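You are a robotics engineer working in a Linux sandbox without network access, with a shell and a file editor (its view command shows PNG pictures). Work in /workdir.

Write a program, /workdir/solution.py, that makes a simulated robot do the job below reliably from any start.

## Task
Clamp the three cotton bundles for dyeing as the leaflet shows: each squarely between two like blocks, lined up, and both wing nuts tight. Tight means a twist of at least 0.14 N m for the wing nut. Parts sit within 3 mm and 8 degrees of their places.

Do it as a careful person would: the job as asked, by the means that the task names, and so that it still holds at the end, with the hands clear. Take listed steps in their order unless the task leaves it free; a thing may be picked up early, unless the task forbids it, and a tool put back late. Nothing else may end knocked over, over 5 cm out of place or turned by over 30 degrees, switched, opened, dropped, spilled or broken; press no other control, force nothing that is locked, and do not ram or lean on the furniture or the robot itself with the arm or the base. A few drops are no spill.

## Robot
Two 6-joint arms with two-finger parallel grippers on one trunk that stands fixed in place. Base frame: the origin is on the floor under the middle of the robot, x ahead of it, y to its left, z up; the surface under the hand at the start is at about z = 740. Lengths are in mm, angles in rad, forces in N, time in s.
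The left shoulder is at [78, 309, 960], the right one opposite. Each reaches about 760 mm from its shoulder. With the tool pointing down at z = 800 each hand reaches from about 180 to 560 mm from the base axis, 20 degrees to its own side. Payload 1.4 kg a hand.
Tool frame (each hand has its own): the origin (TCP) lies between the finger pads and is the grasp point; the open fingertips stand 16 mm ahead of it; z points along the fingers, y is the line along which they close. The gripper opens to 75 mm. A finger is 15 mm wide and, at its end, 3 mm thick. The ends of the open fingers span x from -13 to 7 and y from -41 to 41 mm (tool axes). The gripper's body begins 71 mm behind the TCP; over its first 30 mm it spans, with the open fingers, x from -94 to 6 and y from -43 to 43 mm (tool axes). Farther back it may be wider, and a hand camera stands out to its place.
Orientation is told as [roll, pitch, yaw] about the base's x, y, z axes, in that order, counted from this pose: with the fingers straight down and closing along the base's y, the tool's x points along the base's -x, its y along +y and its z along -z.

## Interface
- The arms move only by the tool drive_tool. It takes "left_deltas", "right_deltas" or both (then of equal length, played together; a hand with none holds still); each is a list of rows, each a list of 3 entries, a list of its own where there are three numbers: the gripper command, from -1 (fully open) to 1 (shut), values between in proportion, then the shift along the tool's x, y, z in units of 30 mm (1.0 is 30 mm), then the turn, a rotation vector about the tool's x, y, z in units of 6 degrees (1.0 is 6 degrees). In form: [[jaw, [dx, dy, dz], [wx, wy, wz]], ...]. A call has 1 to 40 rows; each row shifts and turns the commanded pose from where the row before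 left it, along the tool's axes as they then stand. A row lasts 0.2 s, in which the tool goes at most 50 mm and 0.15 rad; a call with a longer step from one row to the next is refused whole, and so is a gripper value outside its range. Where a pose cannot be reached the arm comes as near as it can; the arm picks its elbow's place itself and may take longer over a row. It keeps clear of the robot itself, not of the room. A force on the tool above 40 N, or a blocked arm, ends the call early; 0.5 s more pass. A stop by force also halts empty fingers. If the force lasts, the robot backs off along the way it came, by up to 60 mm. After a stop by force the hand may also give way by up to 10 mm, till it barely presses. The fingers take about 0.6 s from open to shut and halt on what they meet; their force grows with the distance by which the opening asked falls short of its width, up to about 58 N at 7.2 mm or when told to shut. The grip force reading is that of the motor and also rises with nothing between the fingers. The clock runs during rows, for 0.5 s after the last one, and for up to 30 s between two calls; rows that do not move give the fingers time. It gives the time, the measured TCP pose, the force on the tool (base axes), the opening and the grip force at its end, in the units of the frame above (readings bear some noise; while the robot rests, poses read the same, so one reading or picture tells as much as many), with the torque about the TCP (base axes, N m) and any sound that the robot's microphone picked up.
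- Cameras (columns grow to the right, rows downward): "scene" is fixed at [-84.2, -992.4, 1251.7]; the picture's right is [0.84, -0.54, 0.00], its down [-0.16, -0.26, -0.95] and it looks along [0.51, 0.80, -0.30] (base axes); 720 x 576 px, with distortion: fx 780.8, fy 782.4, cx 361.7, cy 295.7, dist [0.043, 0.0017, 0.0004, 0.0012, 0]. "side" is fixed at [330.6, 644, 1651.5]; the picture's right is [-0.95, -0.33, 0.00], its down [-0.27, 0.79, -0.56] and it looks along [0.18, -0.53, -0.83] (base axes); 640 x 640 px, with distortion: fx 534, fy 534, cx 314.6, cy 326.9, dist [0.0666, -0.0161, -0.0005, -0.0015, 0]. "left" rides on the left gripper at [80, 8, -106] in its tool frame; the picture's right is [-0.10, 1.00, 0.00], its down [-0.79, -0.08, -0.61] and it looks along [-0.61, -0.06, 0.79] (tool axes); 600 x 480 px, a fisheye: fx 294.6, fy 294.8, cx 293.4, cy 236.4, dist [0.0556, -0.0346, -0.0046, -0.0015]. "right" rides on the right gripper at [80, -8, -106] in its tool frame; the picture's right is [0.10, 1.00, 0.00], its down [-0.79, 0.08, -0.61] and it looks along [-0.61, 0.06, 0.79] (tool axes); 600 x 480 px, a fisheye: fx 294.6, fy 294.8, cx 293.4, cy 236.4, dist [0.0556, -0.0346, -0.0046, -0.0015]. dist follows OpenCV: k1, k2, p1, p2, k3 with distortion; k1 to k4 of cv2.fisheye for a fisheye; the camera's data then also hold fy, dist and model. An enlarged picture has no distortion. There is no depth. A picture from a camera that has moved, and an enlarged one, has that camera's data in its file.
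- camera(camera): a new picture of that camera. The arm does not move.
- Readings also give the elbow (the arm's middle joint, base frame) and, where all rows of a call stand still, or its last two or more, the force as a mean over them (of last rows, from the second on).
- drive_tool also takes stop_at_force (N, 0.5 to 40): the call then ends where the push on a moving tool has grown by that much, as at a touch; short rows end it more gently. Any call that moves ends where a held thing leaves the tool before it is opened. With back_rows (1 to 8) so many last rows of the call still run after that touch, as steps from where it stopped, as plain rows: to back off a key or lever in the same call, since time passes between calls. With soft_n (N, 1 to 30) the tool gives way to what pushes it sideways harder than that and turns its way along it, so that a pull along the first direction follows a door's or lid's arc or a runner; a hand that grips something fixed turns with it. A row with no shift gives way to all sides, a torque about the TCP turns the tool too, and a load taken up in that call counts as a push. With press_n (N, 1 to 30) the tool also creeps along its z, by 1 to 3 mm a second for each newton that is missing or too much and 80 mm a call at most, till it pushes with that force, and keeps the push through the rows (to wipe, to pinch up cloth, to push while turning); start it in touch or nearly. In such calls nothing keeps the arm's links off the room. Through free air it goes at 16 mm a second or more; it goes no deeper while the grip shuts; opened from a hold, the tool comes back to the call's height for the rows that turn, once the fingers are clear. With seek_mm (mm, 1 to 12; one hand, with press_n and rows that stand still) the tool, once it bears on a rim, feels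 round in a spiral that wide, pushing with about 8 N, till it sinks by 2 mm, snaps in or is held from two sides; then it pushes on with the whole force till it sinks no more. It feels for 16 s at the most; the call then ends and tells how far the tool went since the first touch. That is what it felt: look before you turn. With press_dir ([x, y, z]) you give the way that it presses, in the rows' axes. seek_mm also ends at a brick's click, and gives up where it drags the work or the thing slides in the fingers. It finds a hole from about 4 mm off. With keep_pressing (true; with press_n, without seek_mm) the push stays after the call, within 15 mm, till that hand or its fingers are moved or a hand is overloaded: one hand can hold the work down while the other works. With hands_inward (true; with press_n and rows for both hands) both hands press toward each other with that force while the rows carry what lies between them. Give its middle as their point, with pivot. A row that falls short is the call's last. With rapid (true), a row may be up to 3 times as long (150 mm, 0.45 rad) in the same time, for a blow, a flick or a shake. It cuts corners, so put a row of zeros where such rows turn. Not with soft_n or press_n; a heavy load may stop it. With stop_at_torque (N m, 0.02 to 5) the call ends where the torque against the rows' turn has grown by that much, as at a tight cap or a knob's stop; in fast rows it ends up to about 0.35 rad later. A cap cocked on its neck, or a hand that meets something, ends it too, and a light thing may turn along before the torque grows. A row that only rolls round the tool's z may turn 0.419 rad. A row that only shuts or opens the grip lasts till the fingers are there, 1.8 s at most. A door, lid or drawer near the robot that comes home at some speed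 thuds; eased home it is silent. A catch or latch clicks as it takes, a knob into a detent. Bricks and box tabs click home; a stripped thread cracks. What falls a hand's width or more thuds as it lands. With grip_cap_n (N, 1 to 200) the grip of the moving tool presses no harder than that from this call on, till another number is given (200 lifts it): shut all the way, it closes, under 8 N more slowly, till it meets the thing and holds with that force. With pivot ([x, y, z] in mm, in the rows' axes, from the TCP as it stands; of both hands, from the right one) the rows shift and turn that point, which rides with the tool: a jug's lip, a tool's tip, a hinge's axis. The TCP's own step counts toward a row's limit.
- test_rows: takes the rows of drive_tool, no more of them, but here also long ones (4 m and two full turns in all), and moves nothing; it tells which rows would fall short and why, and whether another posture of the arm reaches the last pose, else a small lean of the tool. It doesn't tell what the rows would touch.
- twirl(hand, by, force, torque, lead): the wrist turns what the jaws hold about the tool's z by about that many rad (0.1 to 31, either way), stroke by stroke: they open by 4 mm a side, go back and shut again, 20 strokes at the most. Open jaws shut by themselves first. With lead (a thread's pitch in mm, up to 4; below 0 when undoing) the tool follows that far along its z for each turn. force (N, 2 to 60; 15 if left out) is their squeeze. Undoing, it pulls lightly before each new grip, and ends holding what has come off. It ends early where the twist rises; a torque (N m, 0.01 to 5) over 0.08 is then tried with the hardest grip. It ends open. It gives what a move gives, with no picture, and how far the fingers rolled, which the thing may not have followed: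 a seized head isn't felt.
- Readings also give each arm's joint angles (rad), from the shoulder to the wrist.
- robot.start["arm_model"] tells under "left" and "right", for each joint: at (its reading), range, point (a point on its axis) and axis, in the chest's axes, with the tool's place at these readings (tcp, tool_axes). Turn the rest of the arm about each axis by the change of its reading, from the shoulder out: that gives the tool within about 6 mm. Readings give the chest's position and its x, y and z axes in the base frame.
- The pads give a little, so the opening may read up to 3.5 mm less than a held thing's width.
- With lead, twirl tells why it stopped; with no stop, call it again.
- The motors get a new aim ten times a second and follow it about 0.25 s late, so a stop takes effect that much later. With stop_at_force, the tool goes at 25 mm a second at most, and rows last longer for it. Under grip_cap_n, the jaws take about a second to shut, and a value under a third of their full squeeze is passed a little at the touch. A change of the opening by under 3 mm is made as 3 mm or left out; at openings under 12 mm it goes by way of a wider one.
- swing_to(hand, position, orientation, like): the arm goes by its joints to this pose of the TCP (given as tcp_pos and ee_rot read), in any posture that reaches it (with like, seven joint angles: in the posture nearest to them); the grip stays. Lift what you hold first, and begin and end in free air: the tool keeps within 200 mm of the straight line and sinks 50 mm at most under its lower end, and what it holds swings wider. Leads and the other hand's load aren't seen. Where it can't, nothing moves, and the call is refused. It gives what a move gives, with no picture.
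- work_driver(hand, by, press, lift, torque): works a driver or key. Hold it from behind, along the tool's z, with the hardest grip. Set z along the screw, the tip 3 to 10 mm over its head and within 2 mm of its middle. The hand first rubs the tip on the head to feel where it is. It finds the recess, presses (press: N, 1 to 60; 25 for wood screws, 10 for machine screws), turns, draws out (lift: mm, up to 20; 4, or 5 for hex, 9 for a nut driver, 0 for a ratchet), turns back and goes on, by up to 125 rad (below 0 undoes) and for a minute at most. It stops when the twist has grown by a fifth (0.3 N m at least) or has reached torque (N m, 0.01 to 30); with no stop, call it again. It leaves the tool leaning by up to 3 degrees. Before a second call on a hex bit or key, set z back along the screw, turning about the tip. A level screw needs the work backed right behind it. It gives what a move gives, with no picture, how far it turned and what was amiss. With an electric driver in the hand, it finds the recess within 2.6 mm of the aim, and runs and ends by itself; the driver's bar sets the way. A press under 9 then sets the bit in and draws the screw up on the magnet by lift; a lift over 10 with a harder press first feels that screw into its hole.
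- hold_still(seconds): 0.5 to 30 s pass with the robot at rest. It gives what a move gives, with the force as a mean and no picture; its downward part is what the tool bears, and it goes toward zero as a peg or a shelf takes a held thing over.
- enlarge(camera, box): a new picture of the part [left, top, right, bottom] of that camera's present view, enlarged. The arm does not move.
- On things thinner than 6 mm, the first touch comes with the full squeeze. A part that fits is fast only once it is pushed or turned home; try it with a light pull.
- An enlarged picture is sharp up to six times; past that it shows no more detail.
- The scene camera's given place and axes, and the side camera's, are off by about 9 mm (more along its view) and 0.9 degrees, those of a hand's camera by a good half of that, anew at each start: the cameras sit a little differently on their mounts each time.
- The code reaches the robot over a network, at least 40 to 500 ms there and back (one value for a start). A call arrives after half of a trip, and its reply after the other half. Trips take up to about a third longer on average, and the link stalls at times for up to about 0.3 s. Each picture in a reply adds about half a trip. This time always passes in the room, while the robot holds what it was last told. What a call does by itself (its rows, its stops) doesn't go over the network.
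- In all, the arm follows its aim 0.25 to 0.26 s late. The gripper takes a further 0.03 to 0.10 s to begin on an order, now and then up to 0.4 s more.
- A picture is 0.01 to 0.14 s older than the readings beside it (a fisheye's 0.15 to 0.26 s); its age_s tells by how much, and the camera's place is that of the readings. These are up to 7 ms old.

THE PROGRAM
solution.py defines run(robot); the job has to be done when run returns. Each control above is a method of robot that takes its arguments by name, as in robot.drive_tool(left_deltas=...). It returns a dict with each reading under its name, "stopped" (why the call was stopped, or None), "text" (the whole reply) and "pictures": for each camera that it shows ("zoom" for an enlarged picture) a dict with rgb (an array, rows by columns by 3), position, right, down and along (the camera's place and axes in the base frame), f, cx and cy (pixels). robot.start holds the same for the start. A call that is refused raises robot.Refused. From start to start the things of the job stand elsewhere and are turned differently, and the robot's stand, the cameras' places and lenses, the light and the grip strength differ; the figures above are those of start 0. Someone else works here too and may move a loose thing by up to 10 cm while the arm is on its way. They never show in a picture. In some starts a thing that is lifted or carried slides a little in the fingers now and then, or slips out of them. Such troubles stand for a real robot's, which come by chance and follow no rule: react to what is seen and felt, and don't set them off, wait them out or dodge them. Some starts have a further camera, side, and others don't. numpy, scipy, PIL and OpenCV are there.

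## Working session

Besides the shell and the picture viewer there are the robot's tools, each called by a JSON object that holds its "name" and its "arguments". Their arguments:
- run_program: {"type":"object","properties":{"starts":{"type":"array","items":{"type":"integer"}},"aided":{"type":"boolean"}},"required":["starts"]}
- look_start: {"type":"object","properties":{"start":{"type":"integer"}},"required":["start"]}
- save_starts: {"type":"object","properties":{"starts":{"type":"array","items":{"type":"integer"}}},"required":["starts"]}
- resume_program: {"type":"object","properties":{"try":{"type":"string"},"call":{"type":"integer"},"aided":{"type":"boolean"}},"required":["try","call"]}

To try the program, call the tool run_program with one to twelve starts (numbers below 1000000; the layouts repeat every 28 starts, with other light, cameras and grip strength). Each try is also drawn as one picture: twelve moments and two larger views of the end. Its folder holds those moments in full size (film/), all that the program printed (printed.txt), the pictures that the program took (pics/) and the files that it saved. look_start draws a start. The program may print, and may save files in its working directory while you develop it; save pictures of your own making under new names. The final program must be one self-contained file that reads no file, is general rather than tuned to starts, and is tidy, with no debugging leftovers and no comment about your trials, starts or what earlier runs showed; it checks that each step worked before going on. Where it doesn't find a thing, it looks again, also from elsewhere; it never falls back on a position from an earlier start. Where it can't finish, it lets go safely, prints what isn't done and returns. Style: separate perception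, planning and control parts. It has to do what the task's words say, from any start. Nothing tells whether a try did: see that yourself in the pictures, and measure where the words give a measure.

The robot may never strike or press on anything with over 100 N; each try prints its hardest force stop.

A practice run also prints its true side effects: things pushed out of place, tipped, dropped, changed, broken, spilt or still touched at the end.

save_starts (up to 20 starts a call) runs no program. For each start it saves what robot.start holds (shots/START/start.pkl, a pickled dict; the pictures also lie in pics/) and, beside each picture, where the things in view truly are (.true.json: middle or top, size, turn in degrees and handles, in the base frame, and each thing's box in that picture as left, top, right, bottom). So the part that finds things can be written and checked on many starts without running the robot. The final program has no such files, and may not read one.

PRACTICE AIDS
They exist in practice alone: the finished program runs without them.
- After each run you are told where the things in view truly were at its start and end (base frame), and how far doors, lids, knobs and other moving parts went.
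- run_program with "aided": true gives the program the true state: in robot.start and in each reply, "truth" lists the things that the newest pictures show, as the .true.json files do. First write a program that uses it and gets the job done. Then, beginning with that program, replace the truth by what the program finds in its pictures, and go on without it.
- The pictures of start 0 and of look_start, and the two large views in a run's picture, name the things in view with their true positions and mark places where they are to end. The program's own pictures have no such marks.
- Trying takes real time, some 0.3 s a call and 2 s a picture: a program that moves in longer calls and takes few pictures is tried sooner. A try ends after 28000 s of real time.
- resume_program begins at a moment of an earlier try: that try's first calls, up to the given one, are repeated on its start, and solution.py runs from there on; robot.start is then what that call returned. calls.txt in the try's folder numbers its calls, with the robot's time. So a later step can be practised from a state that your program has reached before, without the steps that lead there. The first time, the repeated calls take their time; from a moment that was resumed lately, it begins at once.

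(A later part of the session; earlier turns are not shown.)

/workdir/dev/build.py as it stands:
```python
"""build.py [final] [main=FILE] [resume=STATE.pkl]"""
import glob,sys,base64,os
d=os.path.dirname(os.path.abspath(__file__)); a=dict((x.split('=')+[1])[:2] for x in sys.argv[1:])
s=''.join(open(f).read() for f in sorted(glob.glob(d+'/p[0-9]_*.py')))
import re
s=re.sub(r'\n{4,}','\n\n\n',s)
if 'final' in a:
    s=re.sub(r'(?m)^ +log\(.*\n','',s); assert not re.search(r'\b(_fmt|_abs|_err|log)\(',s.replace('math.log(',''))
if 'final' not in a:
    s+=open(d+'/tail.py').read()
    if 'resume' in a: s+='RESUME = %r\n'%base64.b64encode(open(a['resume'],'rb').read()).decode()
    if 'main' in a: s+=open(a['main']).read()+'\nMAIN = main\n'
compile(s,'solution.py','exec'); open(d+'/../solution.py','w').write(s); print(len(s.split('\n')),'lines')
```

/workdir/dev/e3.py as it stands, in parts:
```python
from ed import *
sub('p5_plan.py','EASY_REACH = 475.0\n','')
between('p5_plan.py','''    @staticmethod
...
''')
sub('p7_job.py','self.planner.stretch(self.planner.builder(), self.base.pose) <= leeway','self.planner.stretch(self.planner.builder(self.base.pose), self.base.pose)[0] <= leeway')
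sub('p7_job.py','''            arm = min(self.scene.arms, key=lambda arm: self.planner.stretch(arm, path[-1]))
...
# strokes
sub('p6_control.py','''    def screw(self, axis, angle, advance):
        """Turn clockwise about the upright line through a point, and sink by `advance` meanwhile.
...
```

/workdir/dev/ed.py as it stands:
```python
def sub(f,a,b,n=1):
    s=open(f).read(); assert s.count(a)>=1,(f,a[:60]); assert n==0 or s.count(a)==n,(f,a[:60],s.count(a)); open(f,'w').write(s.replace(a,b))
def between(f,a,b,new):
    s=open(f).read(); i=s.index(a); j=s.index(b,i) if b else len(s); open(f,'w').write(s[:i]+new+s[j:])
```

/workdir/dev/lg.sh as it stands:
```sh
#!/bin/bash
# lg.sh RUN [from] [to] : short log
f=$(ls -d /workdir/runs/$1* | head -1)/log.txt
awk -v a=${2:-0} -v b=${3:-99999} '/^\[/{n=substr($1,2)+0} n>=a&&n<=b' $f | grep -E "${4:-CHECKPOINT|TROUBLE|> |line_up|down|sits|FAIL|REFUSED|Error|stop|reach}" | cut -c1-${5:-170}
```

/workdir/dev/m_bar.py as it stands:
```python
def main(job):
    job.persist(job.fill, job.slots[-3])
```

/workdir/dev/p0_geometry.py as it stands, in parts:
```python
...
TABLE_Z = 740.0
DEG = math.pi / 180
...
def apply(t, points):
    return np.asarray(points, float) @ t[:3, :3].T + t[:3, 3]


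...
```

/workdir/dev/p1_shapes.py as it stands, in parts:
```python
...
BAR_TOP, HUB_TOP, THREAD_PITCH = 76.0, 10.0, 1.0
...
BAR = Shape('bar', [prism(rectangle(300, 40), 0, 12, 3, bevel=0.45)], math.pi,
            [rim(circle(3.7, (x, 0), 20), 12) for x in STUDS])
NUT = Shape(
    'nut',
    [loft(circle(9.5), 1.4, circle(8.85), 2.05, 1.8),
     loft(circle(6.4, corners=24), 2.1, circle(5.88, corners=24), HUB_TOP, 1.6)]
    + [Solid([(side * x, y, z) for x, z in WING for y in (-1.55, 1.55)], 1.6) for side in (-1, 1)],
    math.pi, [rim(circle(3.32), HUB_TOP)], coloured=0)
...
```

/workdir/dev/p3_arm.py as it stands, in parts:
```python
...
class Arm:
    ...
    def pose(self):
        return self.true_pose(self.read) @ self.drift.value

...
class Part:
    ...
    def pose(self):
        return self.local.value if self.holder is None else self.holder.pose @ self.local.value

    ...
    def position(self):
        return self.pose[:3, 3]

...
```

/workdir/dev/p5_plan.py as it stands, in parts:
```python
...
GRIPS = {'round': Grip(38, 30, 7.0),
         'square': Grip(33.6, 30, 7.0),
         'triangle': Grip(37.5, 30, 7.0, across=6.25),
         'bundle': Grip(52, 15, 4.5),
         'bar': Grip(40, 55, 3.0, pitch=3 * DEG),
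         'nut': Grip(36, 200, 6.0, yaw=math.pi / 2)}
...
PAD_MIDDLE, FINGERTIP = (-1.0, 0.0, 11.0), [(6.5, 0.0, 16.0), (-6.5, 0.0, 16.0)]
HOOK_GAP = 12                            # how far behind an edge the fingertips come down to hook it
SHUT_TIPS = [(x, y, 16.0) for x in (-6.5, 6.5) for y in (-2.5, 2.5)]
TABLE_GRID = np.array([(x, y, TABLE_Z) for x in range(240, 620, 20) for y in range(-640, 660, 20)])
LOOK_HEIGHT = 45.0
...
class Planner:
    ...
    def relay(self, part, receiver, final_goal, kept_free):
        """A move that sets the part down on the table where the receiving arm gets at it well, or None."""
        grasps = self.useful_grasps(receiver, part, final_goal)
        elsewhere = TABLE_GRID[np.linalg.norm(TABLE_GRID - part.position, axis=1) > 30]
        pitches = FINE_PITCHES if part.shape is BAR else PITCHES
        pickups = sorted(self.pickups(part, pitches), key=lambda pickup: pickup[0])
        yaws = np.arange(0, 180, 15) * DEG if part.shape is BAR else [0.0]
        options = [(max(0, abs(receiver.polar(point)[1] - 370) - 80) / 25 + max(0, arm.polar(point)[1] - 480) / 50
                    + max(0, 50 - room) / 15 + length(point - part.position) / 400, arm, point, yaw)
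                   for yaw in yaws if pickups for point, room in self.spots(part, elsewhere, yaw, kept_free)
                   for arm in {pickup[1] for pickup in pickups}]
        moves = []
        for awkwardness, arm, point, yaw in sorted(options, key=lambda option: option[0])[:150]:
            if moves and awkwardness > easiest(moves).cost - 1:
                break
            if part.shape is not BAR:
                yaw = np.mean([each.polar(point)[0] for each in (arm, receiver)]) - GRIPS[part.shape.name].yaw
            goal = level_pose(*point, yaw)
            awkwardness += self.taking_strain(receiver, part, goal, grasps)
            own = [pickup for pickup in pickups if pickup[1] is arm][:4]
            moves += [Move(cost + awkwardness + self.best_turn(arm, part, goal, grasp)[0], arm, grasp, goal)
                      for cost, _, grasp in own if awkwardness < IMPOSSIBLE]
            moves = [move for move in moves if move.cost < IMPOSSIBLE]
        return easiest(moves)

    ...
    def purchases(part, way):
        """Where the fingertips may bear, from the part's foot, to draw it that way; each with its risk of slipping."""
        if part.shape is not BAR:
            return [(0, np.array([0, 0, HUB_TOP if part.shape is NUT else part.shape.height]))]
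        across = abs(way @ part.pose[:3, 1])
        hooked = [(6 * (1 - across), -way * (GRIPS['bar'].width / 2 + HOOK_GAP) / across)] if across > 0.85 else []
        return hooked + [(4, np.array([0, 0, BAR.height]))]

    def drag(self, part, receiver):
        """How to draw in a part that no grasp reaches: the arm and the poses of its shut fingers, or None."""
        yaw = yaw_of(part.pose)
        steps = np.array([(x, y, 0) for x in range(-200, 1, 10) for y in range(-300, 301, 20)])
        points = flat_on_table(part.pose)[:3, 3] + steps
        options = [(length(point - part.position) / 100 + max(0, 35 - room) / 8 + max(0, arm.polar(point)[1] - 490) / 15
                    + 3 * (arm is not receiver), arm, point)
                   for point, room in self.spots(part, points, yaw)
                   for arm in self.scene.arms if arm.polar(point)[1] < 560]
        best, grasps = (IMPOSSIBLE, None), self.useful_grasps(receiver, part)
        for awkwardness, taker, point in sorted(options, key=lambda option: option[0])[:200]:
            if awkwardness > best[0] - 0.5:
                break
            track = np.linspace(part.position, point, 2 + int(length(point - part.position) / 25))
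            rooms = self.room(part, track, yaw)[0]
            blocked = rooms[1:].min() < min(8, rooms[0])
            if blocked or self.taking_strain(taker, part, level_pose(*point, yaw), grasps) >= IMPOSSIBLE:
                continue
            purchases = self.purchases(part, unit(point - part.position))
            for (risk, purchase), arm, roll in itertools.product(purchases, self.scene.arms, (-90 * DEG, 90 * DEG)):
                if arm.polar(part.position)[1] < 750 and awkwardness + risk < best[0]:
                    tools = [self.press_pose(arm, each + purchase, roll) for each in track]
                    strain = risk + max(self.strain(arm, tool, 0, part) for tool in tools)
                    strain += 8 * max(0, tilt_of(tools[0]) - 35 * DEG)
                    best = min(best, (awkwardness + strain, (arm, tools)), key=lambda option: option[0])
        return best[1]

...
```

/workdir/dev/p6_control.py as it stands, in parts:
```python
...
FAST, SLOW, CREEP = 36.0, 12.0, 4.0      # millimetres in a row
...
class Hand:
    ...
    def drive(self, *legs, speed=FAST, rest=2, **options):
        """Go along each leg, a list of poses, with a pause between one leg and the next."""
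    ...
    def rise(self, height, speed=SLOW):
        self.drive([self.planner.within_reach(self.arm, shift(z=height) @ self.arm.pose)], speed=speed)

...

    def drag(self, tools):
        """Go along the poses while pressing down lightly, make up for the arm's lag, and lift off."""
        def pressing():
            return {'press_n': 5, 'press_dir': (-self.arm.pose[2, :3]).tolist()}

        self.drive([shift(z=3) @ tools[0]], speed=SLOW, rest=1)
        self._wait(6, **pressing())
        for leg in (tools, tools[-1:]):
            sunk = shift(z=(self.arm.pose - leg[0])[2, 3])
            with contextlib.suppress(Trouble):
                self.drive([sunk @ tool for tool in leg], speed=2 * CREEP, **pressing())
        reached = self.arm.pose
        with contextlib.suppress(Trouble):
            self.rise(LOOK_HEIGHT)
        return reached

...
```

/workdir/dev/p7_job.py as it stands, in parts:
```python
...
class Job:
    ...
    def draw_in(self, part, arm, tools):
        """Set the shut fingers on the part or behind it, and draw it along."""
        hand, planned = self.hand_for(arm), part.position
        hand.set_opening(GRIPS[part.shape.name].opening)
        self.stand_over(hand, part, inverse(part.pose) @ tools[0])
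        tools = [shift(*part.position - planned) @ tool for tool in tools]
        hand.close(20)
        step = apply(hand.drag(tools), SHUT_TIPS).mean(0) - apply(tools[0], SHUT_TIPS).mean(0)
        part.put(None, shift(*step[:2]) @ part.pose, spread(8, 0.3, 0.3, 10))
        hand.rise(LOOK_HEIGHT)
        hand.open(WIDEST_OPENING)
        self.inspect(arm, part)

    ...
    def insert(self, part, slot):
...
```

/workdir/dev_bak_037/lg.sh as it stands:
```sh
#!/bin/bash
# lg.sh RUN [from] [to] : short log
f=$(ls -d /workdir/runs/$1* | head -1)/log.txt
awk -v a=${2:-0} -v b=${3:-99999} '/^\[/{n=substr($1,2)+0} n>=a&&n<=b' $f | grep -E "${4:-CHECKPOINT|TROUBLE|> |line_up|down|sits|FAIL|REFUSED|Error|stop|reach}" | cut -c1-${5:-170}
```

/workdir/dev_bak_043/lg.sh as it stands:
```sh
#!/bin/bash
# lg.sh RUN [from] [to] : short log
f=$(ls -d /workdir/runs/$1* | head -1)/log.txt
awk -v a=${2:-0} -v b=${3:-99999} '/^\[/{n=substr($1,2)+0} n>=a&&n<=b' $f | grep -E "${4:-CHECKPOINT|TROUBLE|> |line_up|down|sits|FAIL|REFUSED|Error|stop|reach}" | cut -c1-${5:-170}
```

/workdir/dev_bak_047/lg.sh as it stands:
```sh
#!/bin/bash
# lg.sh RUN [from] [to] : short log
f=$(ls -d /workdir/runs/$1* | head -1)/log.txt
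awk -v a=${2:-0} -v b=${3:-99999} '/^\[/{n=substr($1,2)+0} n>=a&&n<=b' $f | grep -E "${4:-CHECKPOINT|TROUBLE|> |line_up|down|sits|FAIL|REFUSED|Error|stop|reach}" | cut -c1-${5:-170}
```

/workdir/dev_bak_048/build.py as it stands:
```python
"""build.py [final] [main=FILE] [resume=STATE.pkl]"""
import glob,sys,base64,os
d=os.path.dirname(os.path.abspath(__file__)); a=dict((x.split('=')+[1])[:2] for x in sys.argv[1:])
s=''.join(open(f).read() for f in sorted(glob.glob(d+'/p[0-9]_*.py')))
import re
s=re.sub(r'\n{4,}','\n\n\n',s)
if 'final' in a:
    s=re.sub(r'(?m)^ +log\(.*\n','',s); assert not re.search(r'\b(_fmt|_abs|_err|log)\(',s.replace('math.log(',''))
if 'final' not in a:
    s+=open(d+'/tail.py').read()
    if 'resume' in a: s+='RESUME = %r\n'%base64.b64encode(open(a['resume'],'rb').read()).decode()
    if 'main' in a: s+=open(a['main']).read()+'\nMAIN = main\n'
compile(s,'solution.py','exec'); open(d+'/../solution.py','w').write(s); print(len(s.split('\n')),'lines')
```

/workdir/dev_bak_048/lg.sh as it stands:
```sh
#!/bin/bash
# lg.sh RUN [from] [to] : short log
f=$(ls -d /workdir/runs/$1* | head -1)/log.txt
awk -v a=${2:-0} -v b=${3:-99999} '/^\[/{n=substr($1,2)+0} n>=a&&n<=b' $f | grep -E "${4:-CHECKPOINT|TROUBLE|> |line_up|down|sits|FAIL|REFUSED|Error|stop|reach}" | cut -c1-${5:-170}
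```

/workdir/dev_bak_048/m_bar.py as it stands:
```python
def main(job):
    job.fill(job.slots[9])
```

View /workdir/runs/055_start114/film.png

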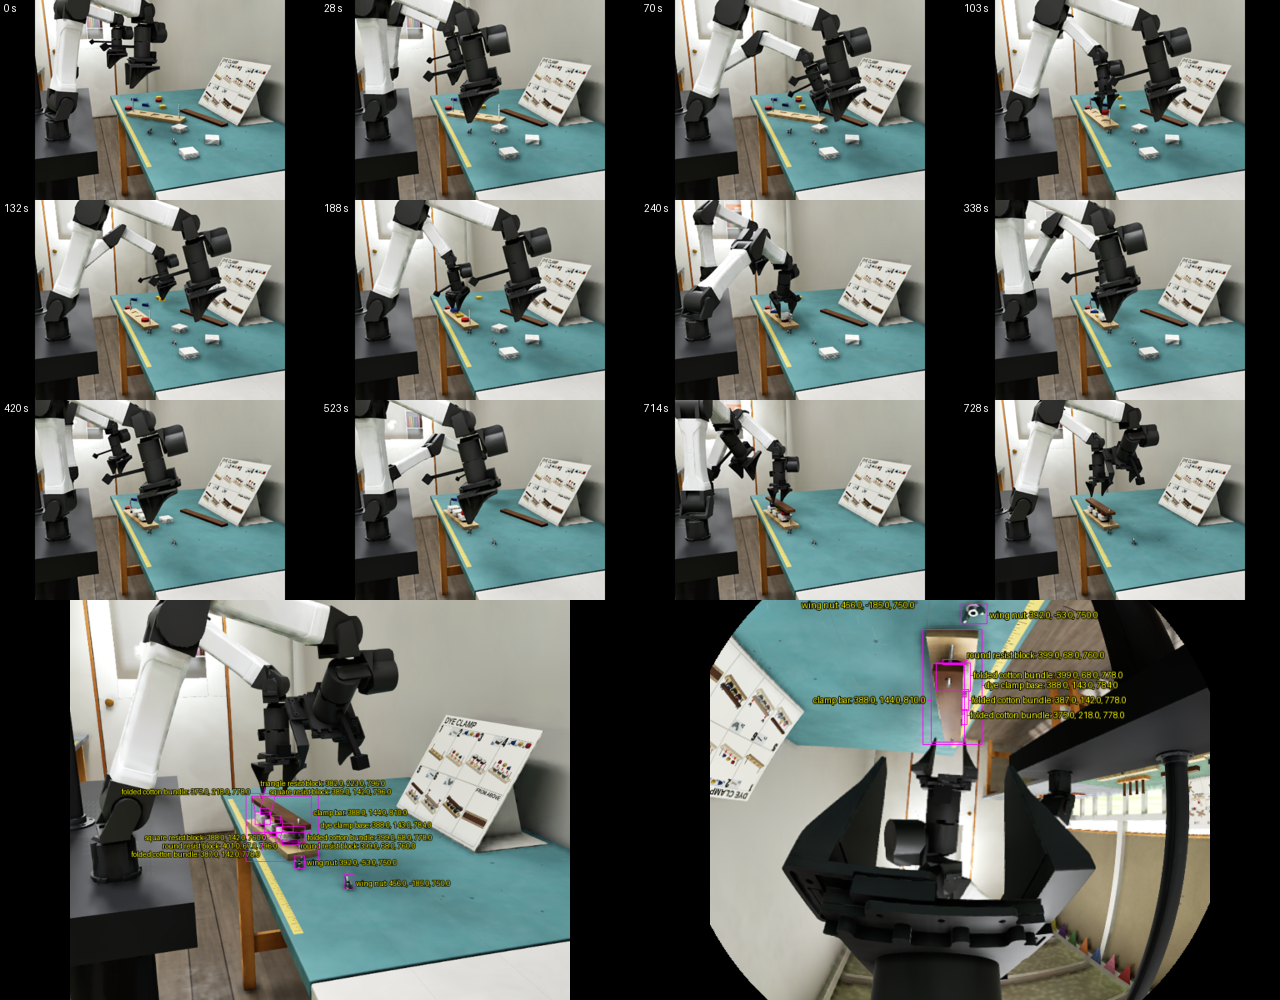

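```bash
cd /workdir/dev && cat > /tmp/e4.py <<'EOF'
import sys; sys.path.insert(0,'/workdir/dev')
from ed import *
sub('p5_plan.py','''        hooked = [(6 * (1 - across), -way * (GRIPS['bar'].width / 2 + HOOK_GAP) / across)] if across > 0.85 else []
        return hooked + [(4, np.array([0, 0, BAR.height]))]
''','''        behind = (0, 0, HOOK_HEIGHT) - way * (GRIPS['bar'].width / 2 + HOOK_GAP) / max(across, 0.85)
        return [(6 * (1 - across), behind)] * (across > 0.85) + [(4, np.array([0, 0, BAR.height]))]
''')
between('p5_plan.py','''        if part.shape is not BAR:
            return [(0, np''','''    def drag(self''','''        top = np.array([0, 0, HUB_TOP if part.shape is NUT else part.shape.height])
        across = abs(way @ part.pose[:3, 1])
        if part.shape is BAR and across > math.cos(32 * DEG):
            yield 6 * (1 - across), (0, 0, HOOK_HEIGHT) - way * (GRIPS['bar'].width / 2 + HOOK_GAP) / across
        yield 4 if part.shape is BAR else 0, top

''')
sub('p5_plan.py','''HOOK_GAP = 12                            # how far behind an edge the fingertips come down to hook it
''','''HOOK_GAP, HOOK_HEIGHT = 12, 4            # where the fingertips come down to hook an edge: behind it, over the table
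''')
sub('p6_control.py','''    def drag(self, tools):
        """Go along the poses while pressing down lightly, make up for the arm's lag, and lift off."""
''','''    def hook(self, tools):
        """Come down behind a part, go along the poses, and lift off; gives the pose reached."""
        self.drive(tools[:1], tools[1:], speed=SLOW)
        reached = self.arm.pose
        self.rise(LOOK_HEIGHT)
        return reached

    def drag(self, tools):
        """Go along the poses while pressing down lightly, make up for the lag, and lift off; gives the pose reached."""
''')
sub('p7_job.py','''        step = apply(hand.drag(tools), SHUT_TIPS).mean(0) - apply(tools[0], SHUT_TIPS).mean(0)
''','''        tips = apply(tools[0], SHUT_TIPS)
        draw = hand.hook if tips[:, 2].min() < TABLE_Z + 2 * HOOK_HEIGHT else hand.drag
        step = apply(draw(tools), SHUT_TIPS).mean(0) - tips.mean(0)
''')
EOF
python /tmp/e4.py && grep -n "def purchases" -B1 -A9 p5_plan.py; python build.py main=m_bar.py resume=../runs/052_start114/state_0333.pkl
```

```text
313-    @staticmethod
314:    def purchases(part, way):
315-        """Where the fingertips may bear, from the part's foot, to draw it that way; each with its risk of slipping."""
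316-        top = np.array([0, 0, HUB_TOP if part.shape is NUT else part.shape.height])
317-        across = abs(way @ part.pose[:3, 1])
318-        if part.shape is BAR and across > math.cos(32 * DEG):
319-            yield 6 * (1 - across), (0, 0, HOOK_HEIGHT) - way * (GRIPS['bar'].width / 2 + HOOK_GAP) / across
320-        yield 4 if part.shape is BAR else 0, top
321-
322-    def drag(self, part, receiver):
323-        """How to draw in a part that no grasp reaches: the arm and the poses of its shut fingers, or None."""
2377 lines
```

{"name": "resume_program", "arguments": {"try": "052_start114", "call": 333, "aided": true}}

```text
start 114: the program ran to its end; ended at 714 s after 67 calls; force stops 0; side effects: none; picture: runs/056_start114/film.png
truly, at the start (base frame, mm): dye clamp base middle [468.0, 145.0, 784.0], turned 136.0 degrees; round resist block middle [365.0, 339.0, 748.0], turned -174.0 degrees; round resist block middle [571.0, 455.0, 748.0], turned 18.0 degrees; folded cotton bundle middle [523.0, -58.0, 750.0], turned -61.0 degrees; square resist block middle [554.0, 311.0, 748.0], turned -95.0 degrees; square resist block middle [591.0, 520.0, 748.0], turned -85.0 degrees; folded cotton bundle middle [601.0, -213.0, 750.0], turned -115.0 degrees; triangle resist block middle [444.0, 534.0, 748.0], turned -47.0 degrees; triangle resist block middle [471.0, 381.0, 748.0], turned 76.0 degrees; folded cotton bundle middle [470.0, -299.0, 750.0], turned -88.0 degrees; clamp bar middle [687.0, 72.0, 746.0], turned -72.0 degrees; wing nut middle [392.0, -53.0, 750.0], turned -131.0 degrees; wing nut middle [456.0, -185.0, 750.0], turned -92.0 degrees
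truly, at the end (base frame, mm): dye clamp base middle [388.0, 143.0, 784.0], turned 99.0 degrees; round resist block middle [401.0, 67.0, 796.0], turned 113.0 degrees; round resist block middle [399.0, 68.0, 760.0], turned -64.0 degrees; folded cotton bundle middle [399.0, 68.0, 778.0], turned 9.0 degrees; square resist block middle [388.0, 142.0, 760.0], turned -81.0 degrees; square resist block middle [389.0, 142.0, 796.0], turned -81.0 degrees; folded cotton bundle middle [375.0, 219.0, 778.0], turned -171.0 degrees; triangle resist block middle [382.0, 223.0, 796.0], turned -21.0 degrees; triangle resist block middle [374.0, 216.0, 760.0], turned 99.0 degrees; folded cotton bundle middle [387.0, 142.0, 778.0], turned -81.0 degrees; clamp bar middle [389.0, 143.0, 810.0], turned -81.0 degrees; wing nut middle [392.0, -53.0, 750.0], turned -131.0 degrees; wing nut middle [456.0, -185.0, 750.0], turned -92.0 degrees
ro(0 1|0) sq(-1 0|0) tr(-2 0|0) bu(0 1|0) bu(-1 1|0) bu(1 1|0) ro(-1 -1|0) sq(-1 -1|0) tr(-1 1|0) ba(-0 -1|0)
calls 400 sim 712.0 cpu 28 missing []
```

```bash
cd /workdir/dev && bash lg.sh 056_start114 333 352 "drive_tool|bar|TROUBLE|CHECK" 400 | sed -E "s/\{'press_n.*\]\}/PRESS/" | cut -c1-150 | head -20;  python build.py main=m_bar.py resume=../runs/052_start115/state_0280.pkl
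```

```text
[333 0s] CHECKPOINT fill bar
[333 0s] > bring bar9  
[333 0s] CHECKPOINT draw_in bar9  
[334 595s] drive_tool left 34  [711.8, 60.5, 816.1] F [-2.12, 0.76, 0.63] T [0.04, 0.0, 0.02] w 62.5 0.0 
[335 595s]   measure #0 bar 9 OK sup 0.97 shown 0.70 d 173 (0.4 -3.2 0.9|0.6 -0.4 0.3) err [-0.4  1.2 -0.9] 0.6
[336 602s] drive_tool left 6 {'grip_cap_n': 20} [711.6, 60.3, 814.1] F [0.28, -0.1, -0.22] T [0.02, -0.01, -0.01] w 0.0 0.1 
[337 607s] drive_tool left 21  [562.1, 97.2, 764.4] F [-2.39, 1.66, 2.04] T [0.01, -0.06, 0.01] w 0.0 0.1 
[338 609s] drive_tool left 6  [552.9, 100.4, 804.1] F [0.44, 0.04, -0.72] T [0.02, -0.03, -0.02] w 0.0 0.0 
[339 611s] drive_tool left 6  [545.2, 104.7, 850.1] F [2.72, -1.25, -0.29] T [-0.01, -0.02, -0.01] w 0.0 0.1 
[340 613s] drive_tool left 3  [544.1, 104.6, 850.6] F [2.18, -1.29, 0.17] T [-0.04, 0.02, 0.03] w 74.5 0.0 
[341 613s]   measure #1 bar 9 OK sup 0.93 shown 0.74 d 232 (-4.9 -2.0 2.7|1.9 0.1 6.8) err [ 2.1 -0.3 -0.6] 0.4
[341 613s] CHECKPOINT fill bar
[341 613s] > take bar9 left
[342 620s] drive_tool left 16  [530.4, 102.6, 805.6] F [2.84, -1.12, -0.22] T [0.01, 0.03, 0.02] w 61.5 0.0 
[343 620s]   measure #9 bar 9 OK sup 0.98 shown 0.65 d 187 (0.7 3.8 1.2|0.0 -0.6 -0.0) err [ 1.1 -1.1 -0.6] 0.5
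[344 624s] drive_tool left 6  [529.7, 101.1, 761.5] F [-2.46, 1.25, 0.66] T [0.03, 0.03, 0.04] w 61.5 0.1 
[345 626s] drive_tool left 6 {'grip_cap_n': 55} [529.5, 101.4, 761.5] F [1.48, -0.62, 1.09] T [-0.08, 0.05, 0.02] w 39.2 55.3 
[346 628s] drive_tool left 6  [530.8, 102.3, 804.8] F [-3.16, 1.17, -1.09] T [0.0, -0.04, 0.02] w 39.2 55.8 
[347 628s]   measure #15 bar 9 OK sup 0.99 shown 0.33 d 149 (0.0 -0.1 0.3|0.0 -0.1 -0.2) onbase est (-55.2 -133.9 43.9 yaw 16.1 tilt 0.8) true (-54.7 
[348 628s] > fit_bar bar9 bar
2377 lines
```

{"name": "resume_program", "arguments": {"try": "052_start115", "call": 280, "aided": true}}

```text
start 115: the program ran to its end; ended at 582 s after 59 calls; force stops 0; side effects: none; picture: runs/057_start115/film.png
truly, at the start (base frame, mm): dye clamp base middle [483.0, 265.0, 784.0], turned 120.0 degrees; round resist block middle [430.0, 481.0, 748.0], turned -86.0 degrees; round resist block middle [520.0, 542.0, 748.0], turned -115.0 degrees; folded cotton bundle middle [557.0, 15.0, 750.0], turned -104.0 degrees; square resist block middle [456.0, 571.0, 748.0], turned -98.0 degrees; square resist block middle [526.0, 675.0, 748.0], turned -146.0 degrees; folded cotton bundle middle [591.0, -83.0, 750.0], turned 104.0 degrees; triangle resist block middle [387.0, 614.0, 748.0], turned -104.0 degrees; triangle resist block middle [508.0, 474.0, 748.0], turned -66.0 degrees; folded cotton bundle middle [548.0, -223.0, 750.0], turned -66.0 degrees; clamp bar middle [688.0, 353.0, 746.0], turned -107.0 degrees; wing nut middle [519.0, -59.0, 750.0], turned 75.0 degrees; wing nut middle [470.0, 38.0, 750.0], turned 20.0 degrees
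truly, at the end (base frame, mm): dye clamp base middle [442.0, 287.0, 784.0], turned 123.0 degrees; round resist block middle [483.0, 223.0, 796.0], turned -140.0 degrees; round resist block middle [483.0, 223.0, 760.0], turned 165.0 degrees; folded cotton bundle middle [483.0, 223.0, 778.0], turned -147.0 degrees; square resist block middle [442.0, 286.0, 760.0], turned -57.0 degrees; square resist block middle [443.0, 286.0, 796.0], turned -147.0 degrees; folded cotton bundle middle [399.0, 351.0, 778.0], turned 33.0 degrees; triangle resist block middle [409.0, 349.0, 796.0], turned -118.0 degrees; triangle resist block middle [409.0, 349.0, 760.0], turned -117.0 degrees; folded cotton bundle middle [441.0, 286.0, 778.0], turned -57.0 degrees; clamp bar middle [442.0, 287.0, 810.0], turned 123.0 degrees; wing nut middle [519.0, -59.0, 750.0], turned 75.0 degrees; wing nut middle [470.0, 38.0, 750.0], turned 20.0 degrees; dye clamp leaflet middle [866.0, 226.0, 873.0], turned -90.0 degrees
ro(-0 0|-0) sq(-1 1|0) tr(-1 1|-0) bu(-0 0|0) bu(-0 1|0) bu(1 1|0) ro(-0 0|-0) sq(-1 -0|0) tr(-1 1|-1) ba(0 -0|0)
calls 339 sim 581.2 cpu 26 missing []
```

```bash
cd /workdir/dev && bash lg.sh 057_start115 280 300 "drive_tool|bar|TROUBLE|CHECK" 400 | sed -E "s/\{'press_n.*\]\}/PRESS/" | cut -c1-150 | head -16
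```

```text
[280 0s] CHECKPOINT fill bar
[280 0s] > bring bar9  
[280 0s] CHECKPOINT draw_in bar9  
[281 473s] drive_tool left 30  [705.9, 326.4, 805.5] F [-0.54, -0.16, 0.06] T [0.01, 0.0, 0.03] w 62.6 0.0 
[282 473s]   measure #0 bar 9 OK sup 0.90 shown 0.38 d 169 (-0.2 -0.1 -0.8|0.8 0.0 -0.2) err [-4.8  2.8 -0.9] 0.0
[283 479s] drive_tool left 6 {'grip_cap_n': 20} [706.0, 326.0, 804.7] F [-0.68, 0.23, -0.16] T [-0.05, -0.02, -0.01] w 0.0 21.7 
[284 484s] drive_tool left 23  [584.6, 445.3, 761.1] F [-1.69, -0.69, -0.15] T [-0.03, -0.04, -0.05] w 0.0 21.7 
[285 486s] drive_tool left 6  [584.1, 445.4, 805.6] F [-1.03, -0.14, -0.38] T [-0.02, -0.05, 0.0] w 0.0 21.4 
[286 488s] drive_tool left 6  [574.9, 443.6, 847.8] F [1.28, 0.41, -0.9] T [-0.03, 0.0, -0.02] w 0.0 21.6 
[287 489s] drive_tool left 3  [575.3, 444.2, 849.9] F [0.35, -0.16, -0.35] T [-0.01, 0.04, 0.03] w 75.1 0.1 
[288 489s]   measure #1 bar 9 OK sup 0.95 shown 0.53 d 217 (36.1 -6.9 -0.1|0.3 0.9 -1.5) err [ 6.1 45.3 -0.8] 0.7
[288 489s] CHECKPOINT fill bar
[288 489s] > take bar9 left
[289 499s] drive_tool left 30  [574.6, 493.2, 804.4] F [1.27, 0.29, 0.45] T [-0.04, -0.02, 0.0] w 62.9 0.1 
[290 499s]   measure #8 bar 9 OK sup 0.97 shown 0.63 d 154 (-37.8 -0.2 -0.2|1.0 0.5 -0.2) err [-2.9 14.2 -1.1] 0.4
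[290 499s] TROUBLE in take the bar has moved
```

```bash
cd /workdir/dev && bash lg.sh 057_start115 290 300 "bar|TROUBLE|CHECK" 170 | head; python fitview.py 057_start115 1 8
```

```text
[290 499s]   measure #8 bar 9 OK sup 0.97 shown 0.63 d 154 (-37.8 -0.2 -0.2|1.0 0.5 -0.2) err [-2.9 14.2 -1.1] 0.4
[290 499s] TROUBLE in take the bar has moved
[290 499s] TROUBLE in fill the bar has moved
[290 499s] CHECKPOINT fill bar
[290 499s] > take bar9 left
[292 504s]   measure #9 bar 9 OK sup 0.98 shown 0.70 d 171 (-5.6 0.2 1.2|0.6 -0.6 -0.0) err [-3.9 11.5 -0.8] 0.3
[294 507s]   measure #10 bar 9 OK sup 0.98 shown 0.71 d 171 (-4.4 -0.1 1.5|0.3 -0.5 0.1) err [-4.4  9.6 -0.6] 0.4
[298 514s]   measure #11 bar 9 OK sup 0.98 shown 0.69 d 147 (-0.2 -0.1 0.2|-0.0 -0.2 0.2) onbase est (80.4 -200.3 39.6 yaw -52.0 tilt 0.6) true (76.7 -194.1 40.0 yaw 128.
[299 514s] > fit_bar bar9 bar
```

View /workdir/m.png

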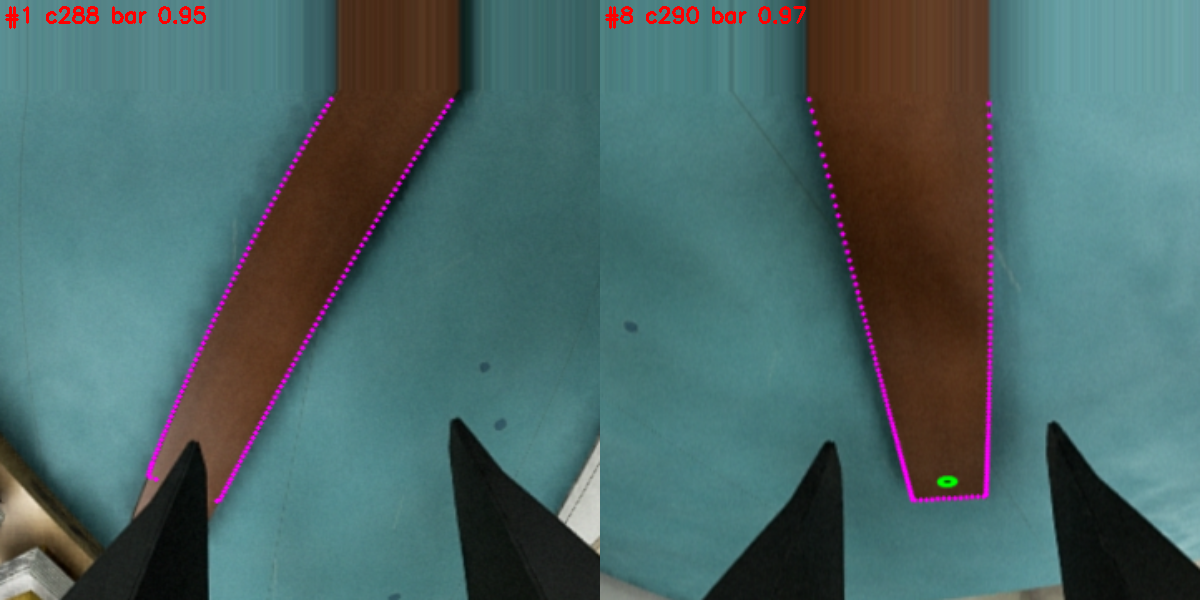

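```bash
cd /workdir/dev && cat > /tmp/e5.py <<'EOF'
import sys; sys.path.insert(0,'/workdir/dev')
from ed import *
sub('p5_plan.py','HOOK_GAP, HOOK_HEIGHT = 12, 4            #','HOOK_GAP, HOOK_HEIGHT = 12, 2.5          #')
sub('p7_job.py','''        draw = hand.hook if tips[:, 2].min() < TABLE_Z + 2 * HOOK_HEIGHT else hand.drag
''','''        draw = hand.hook if tips[:, 2].min() < part.position[2] + part.shape.height / 2 else hand.drag
''')
EOF
python /tmp/e5.py; grep -n "HUB_TOP =\|HUB_TOP," p1_shapes.py | head -2; python -c "
from lib import *
print(NUT.height, HUB_TOP, BAR.height)"; python build.py
```

```text
133:BAR_TOP, HUB_TOP, THREAD_PITCH = 76.0, 10.0, 1.0
161:     loft(circle(6.4, corners=24), 2.1, circle(5.88, corners=24), HUB_TOP, 1.6)]
19.35 10.0 12.0
2372 lines
```

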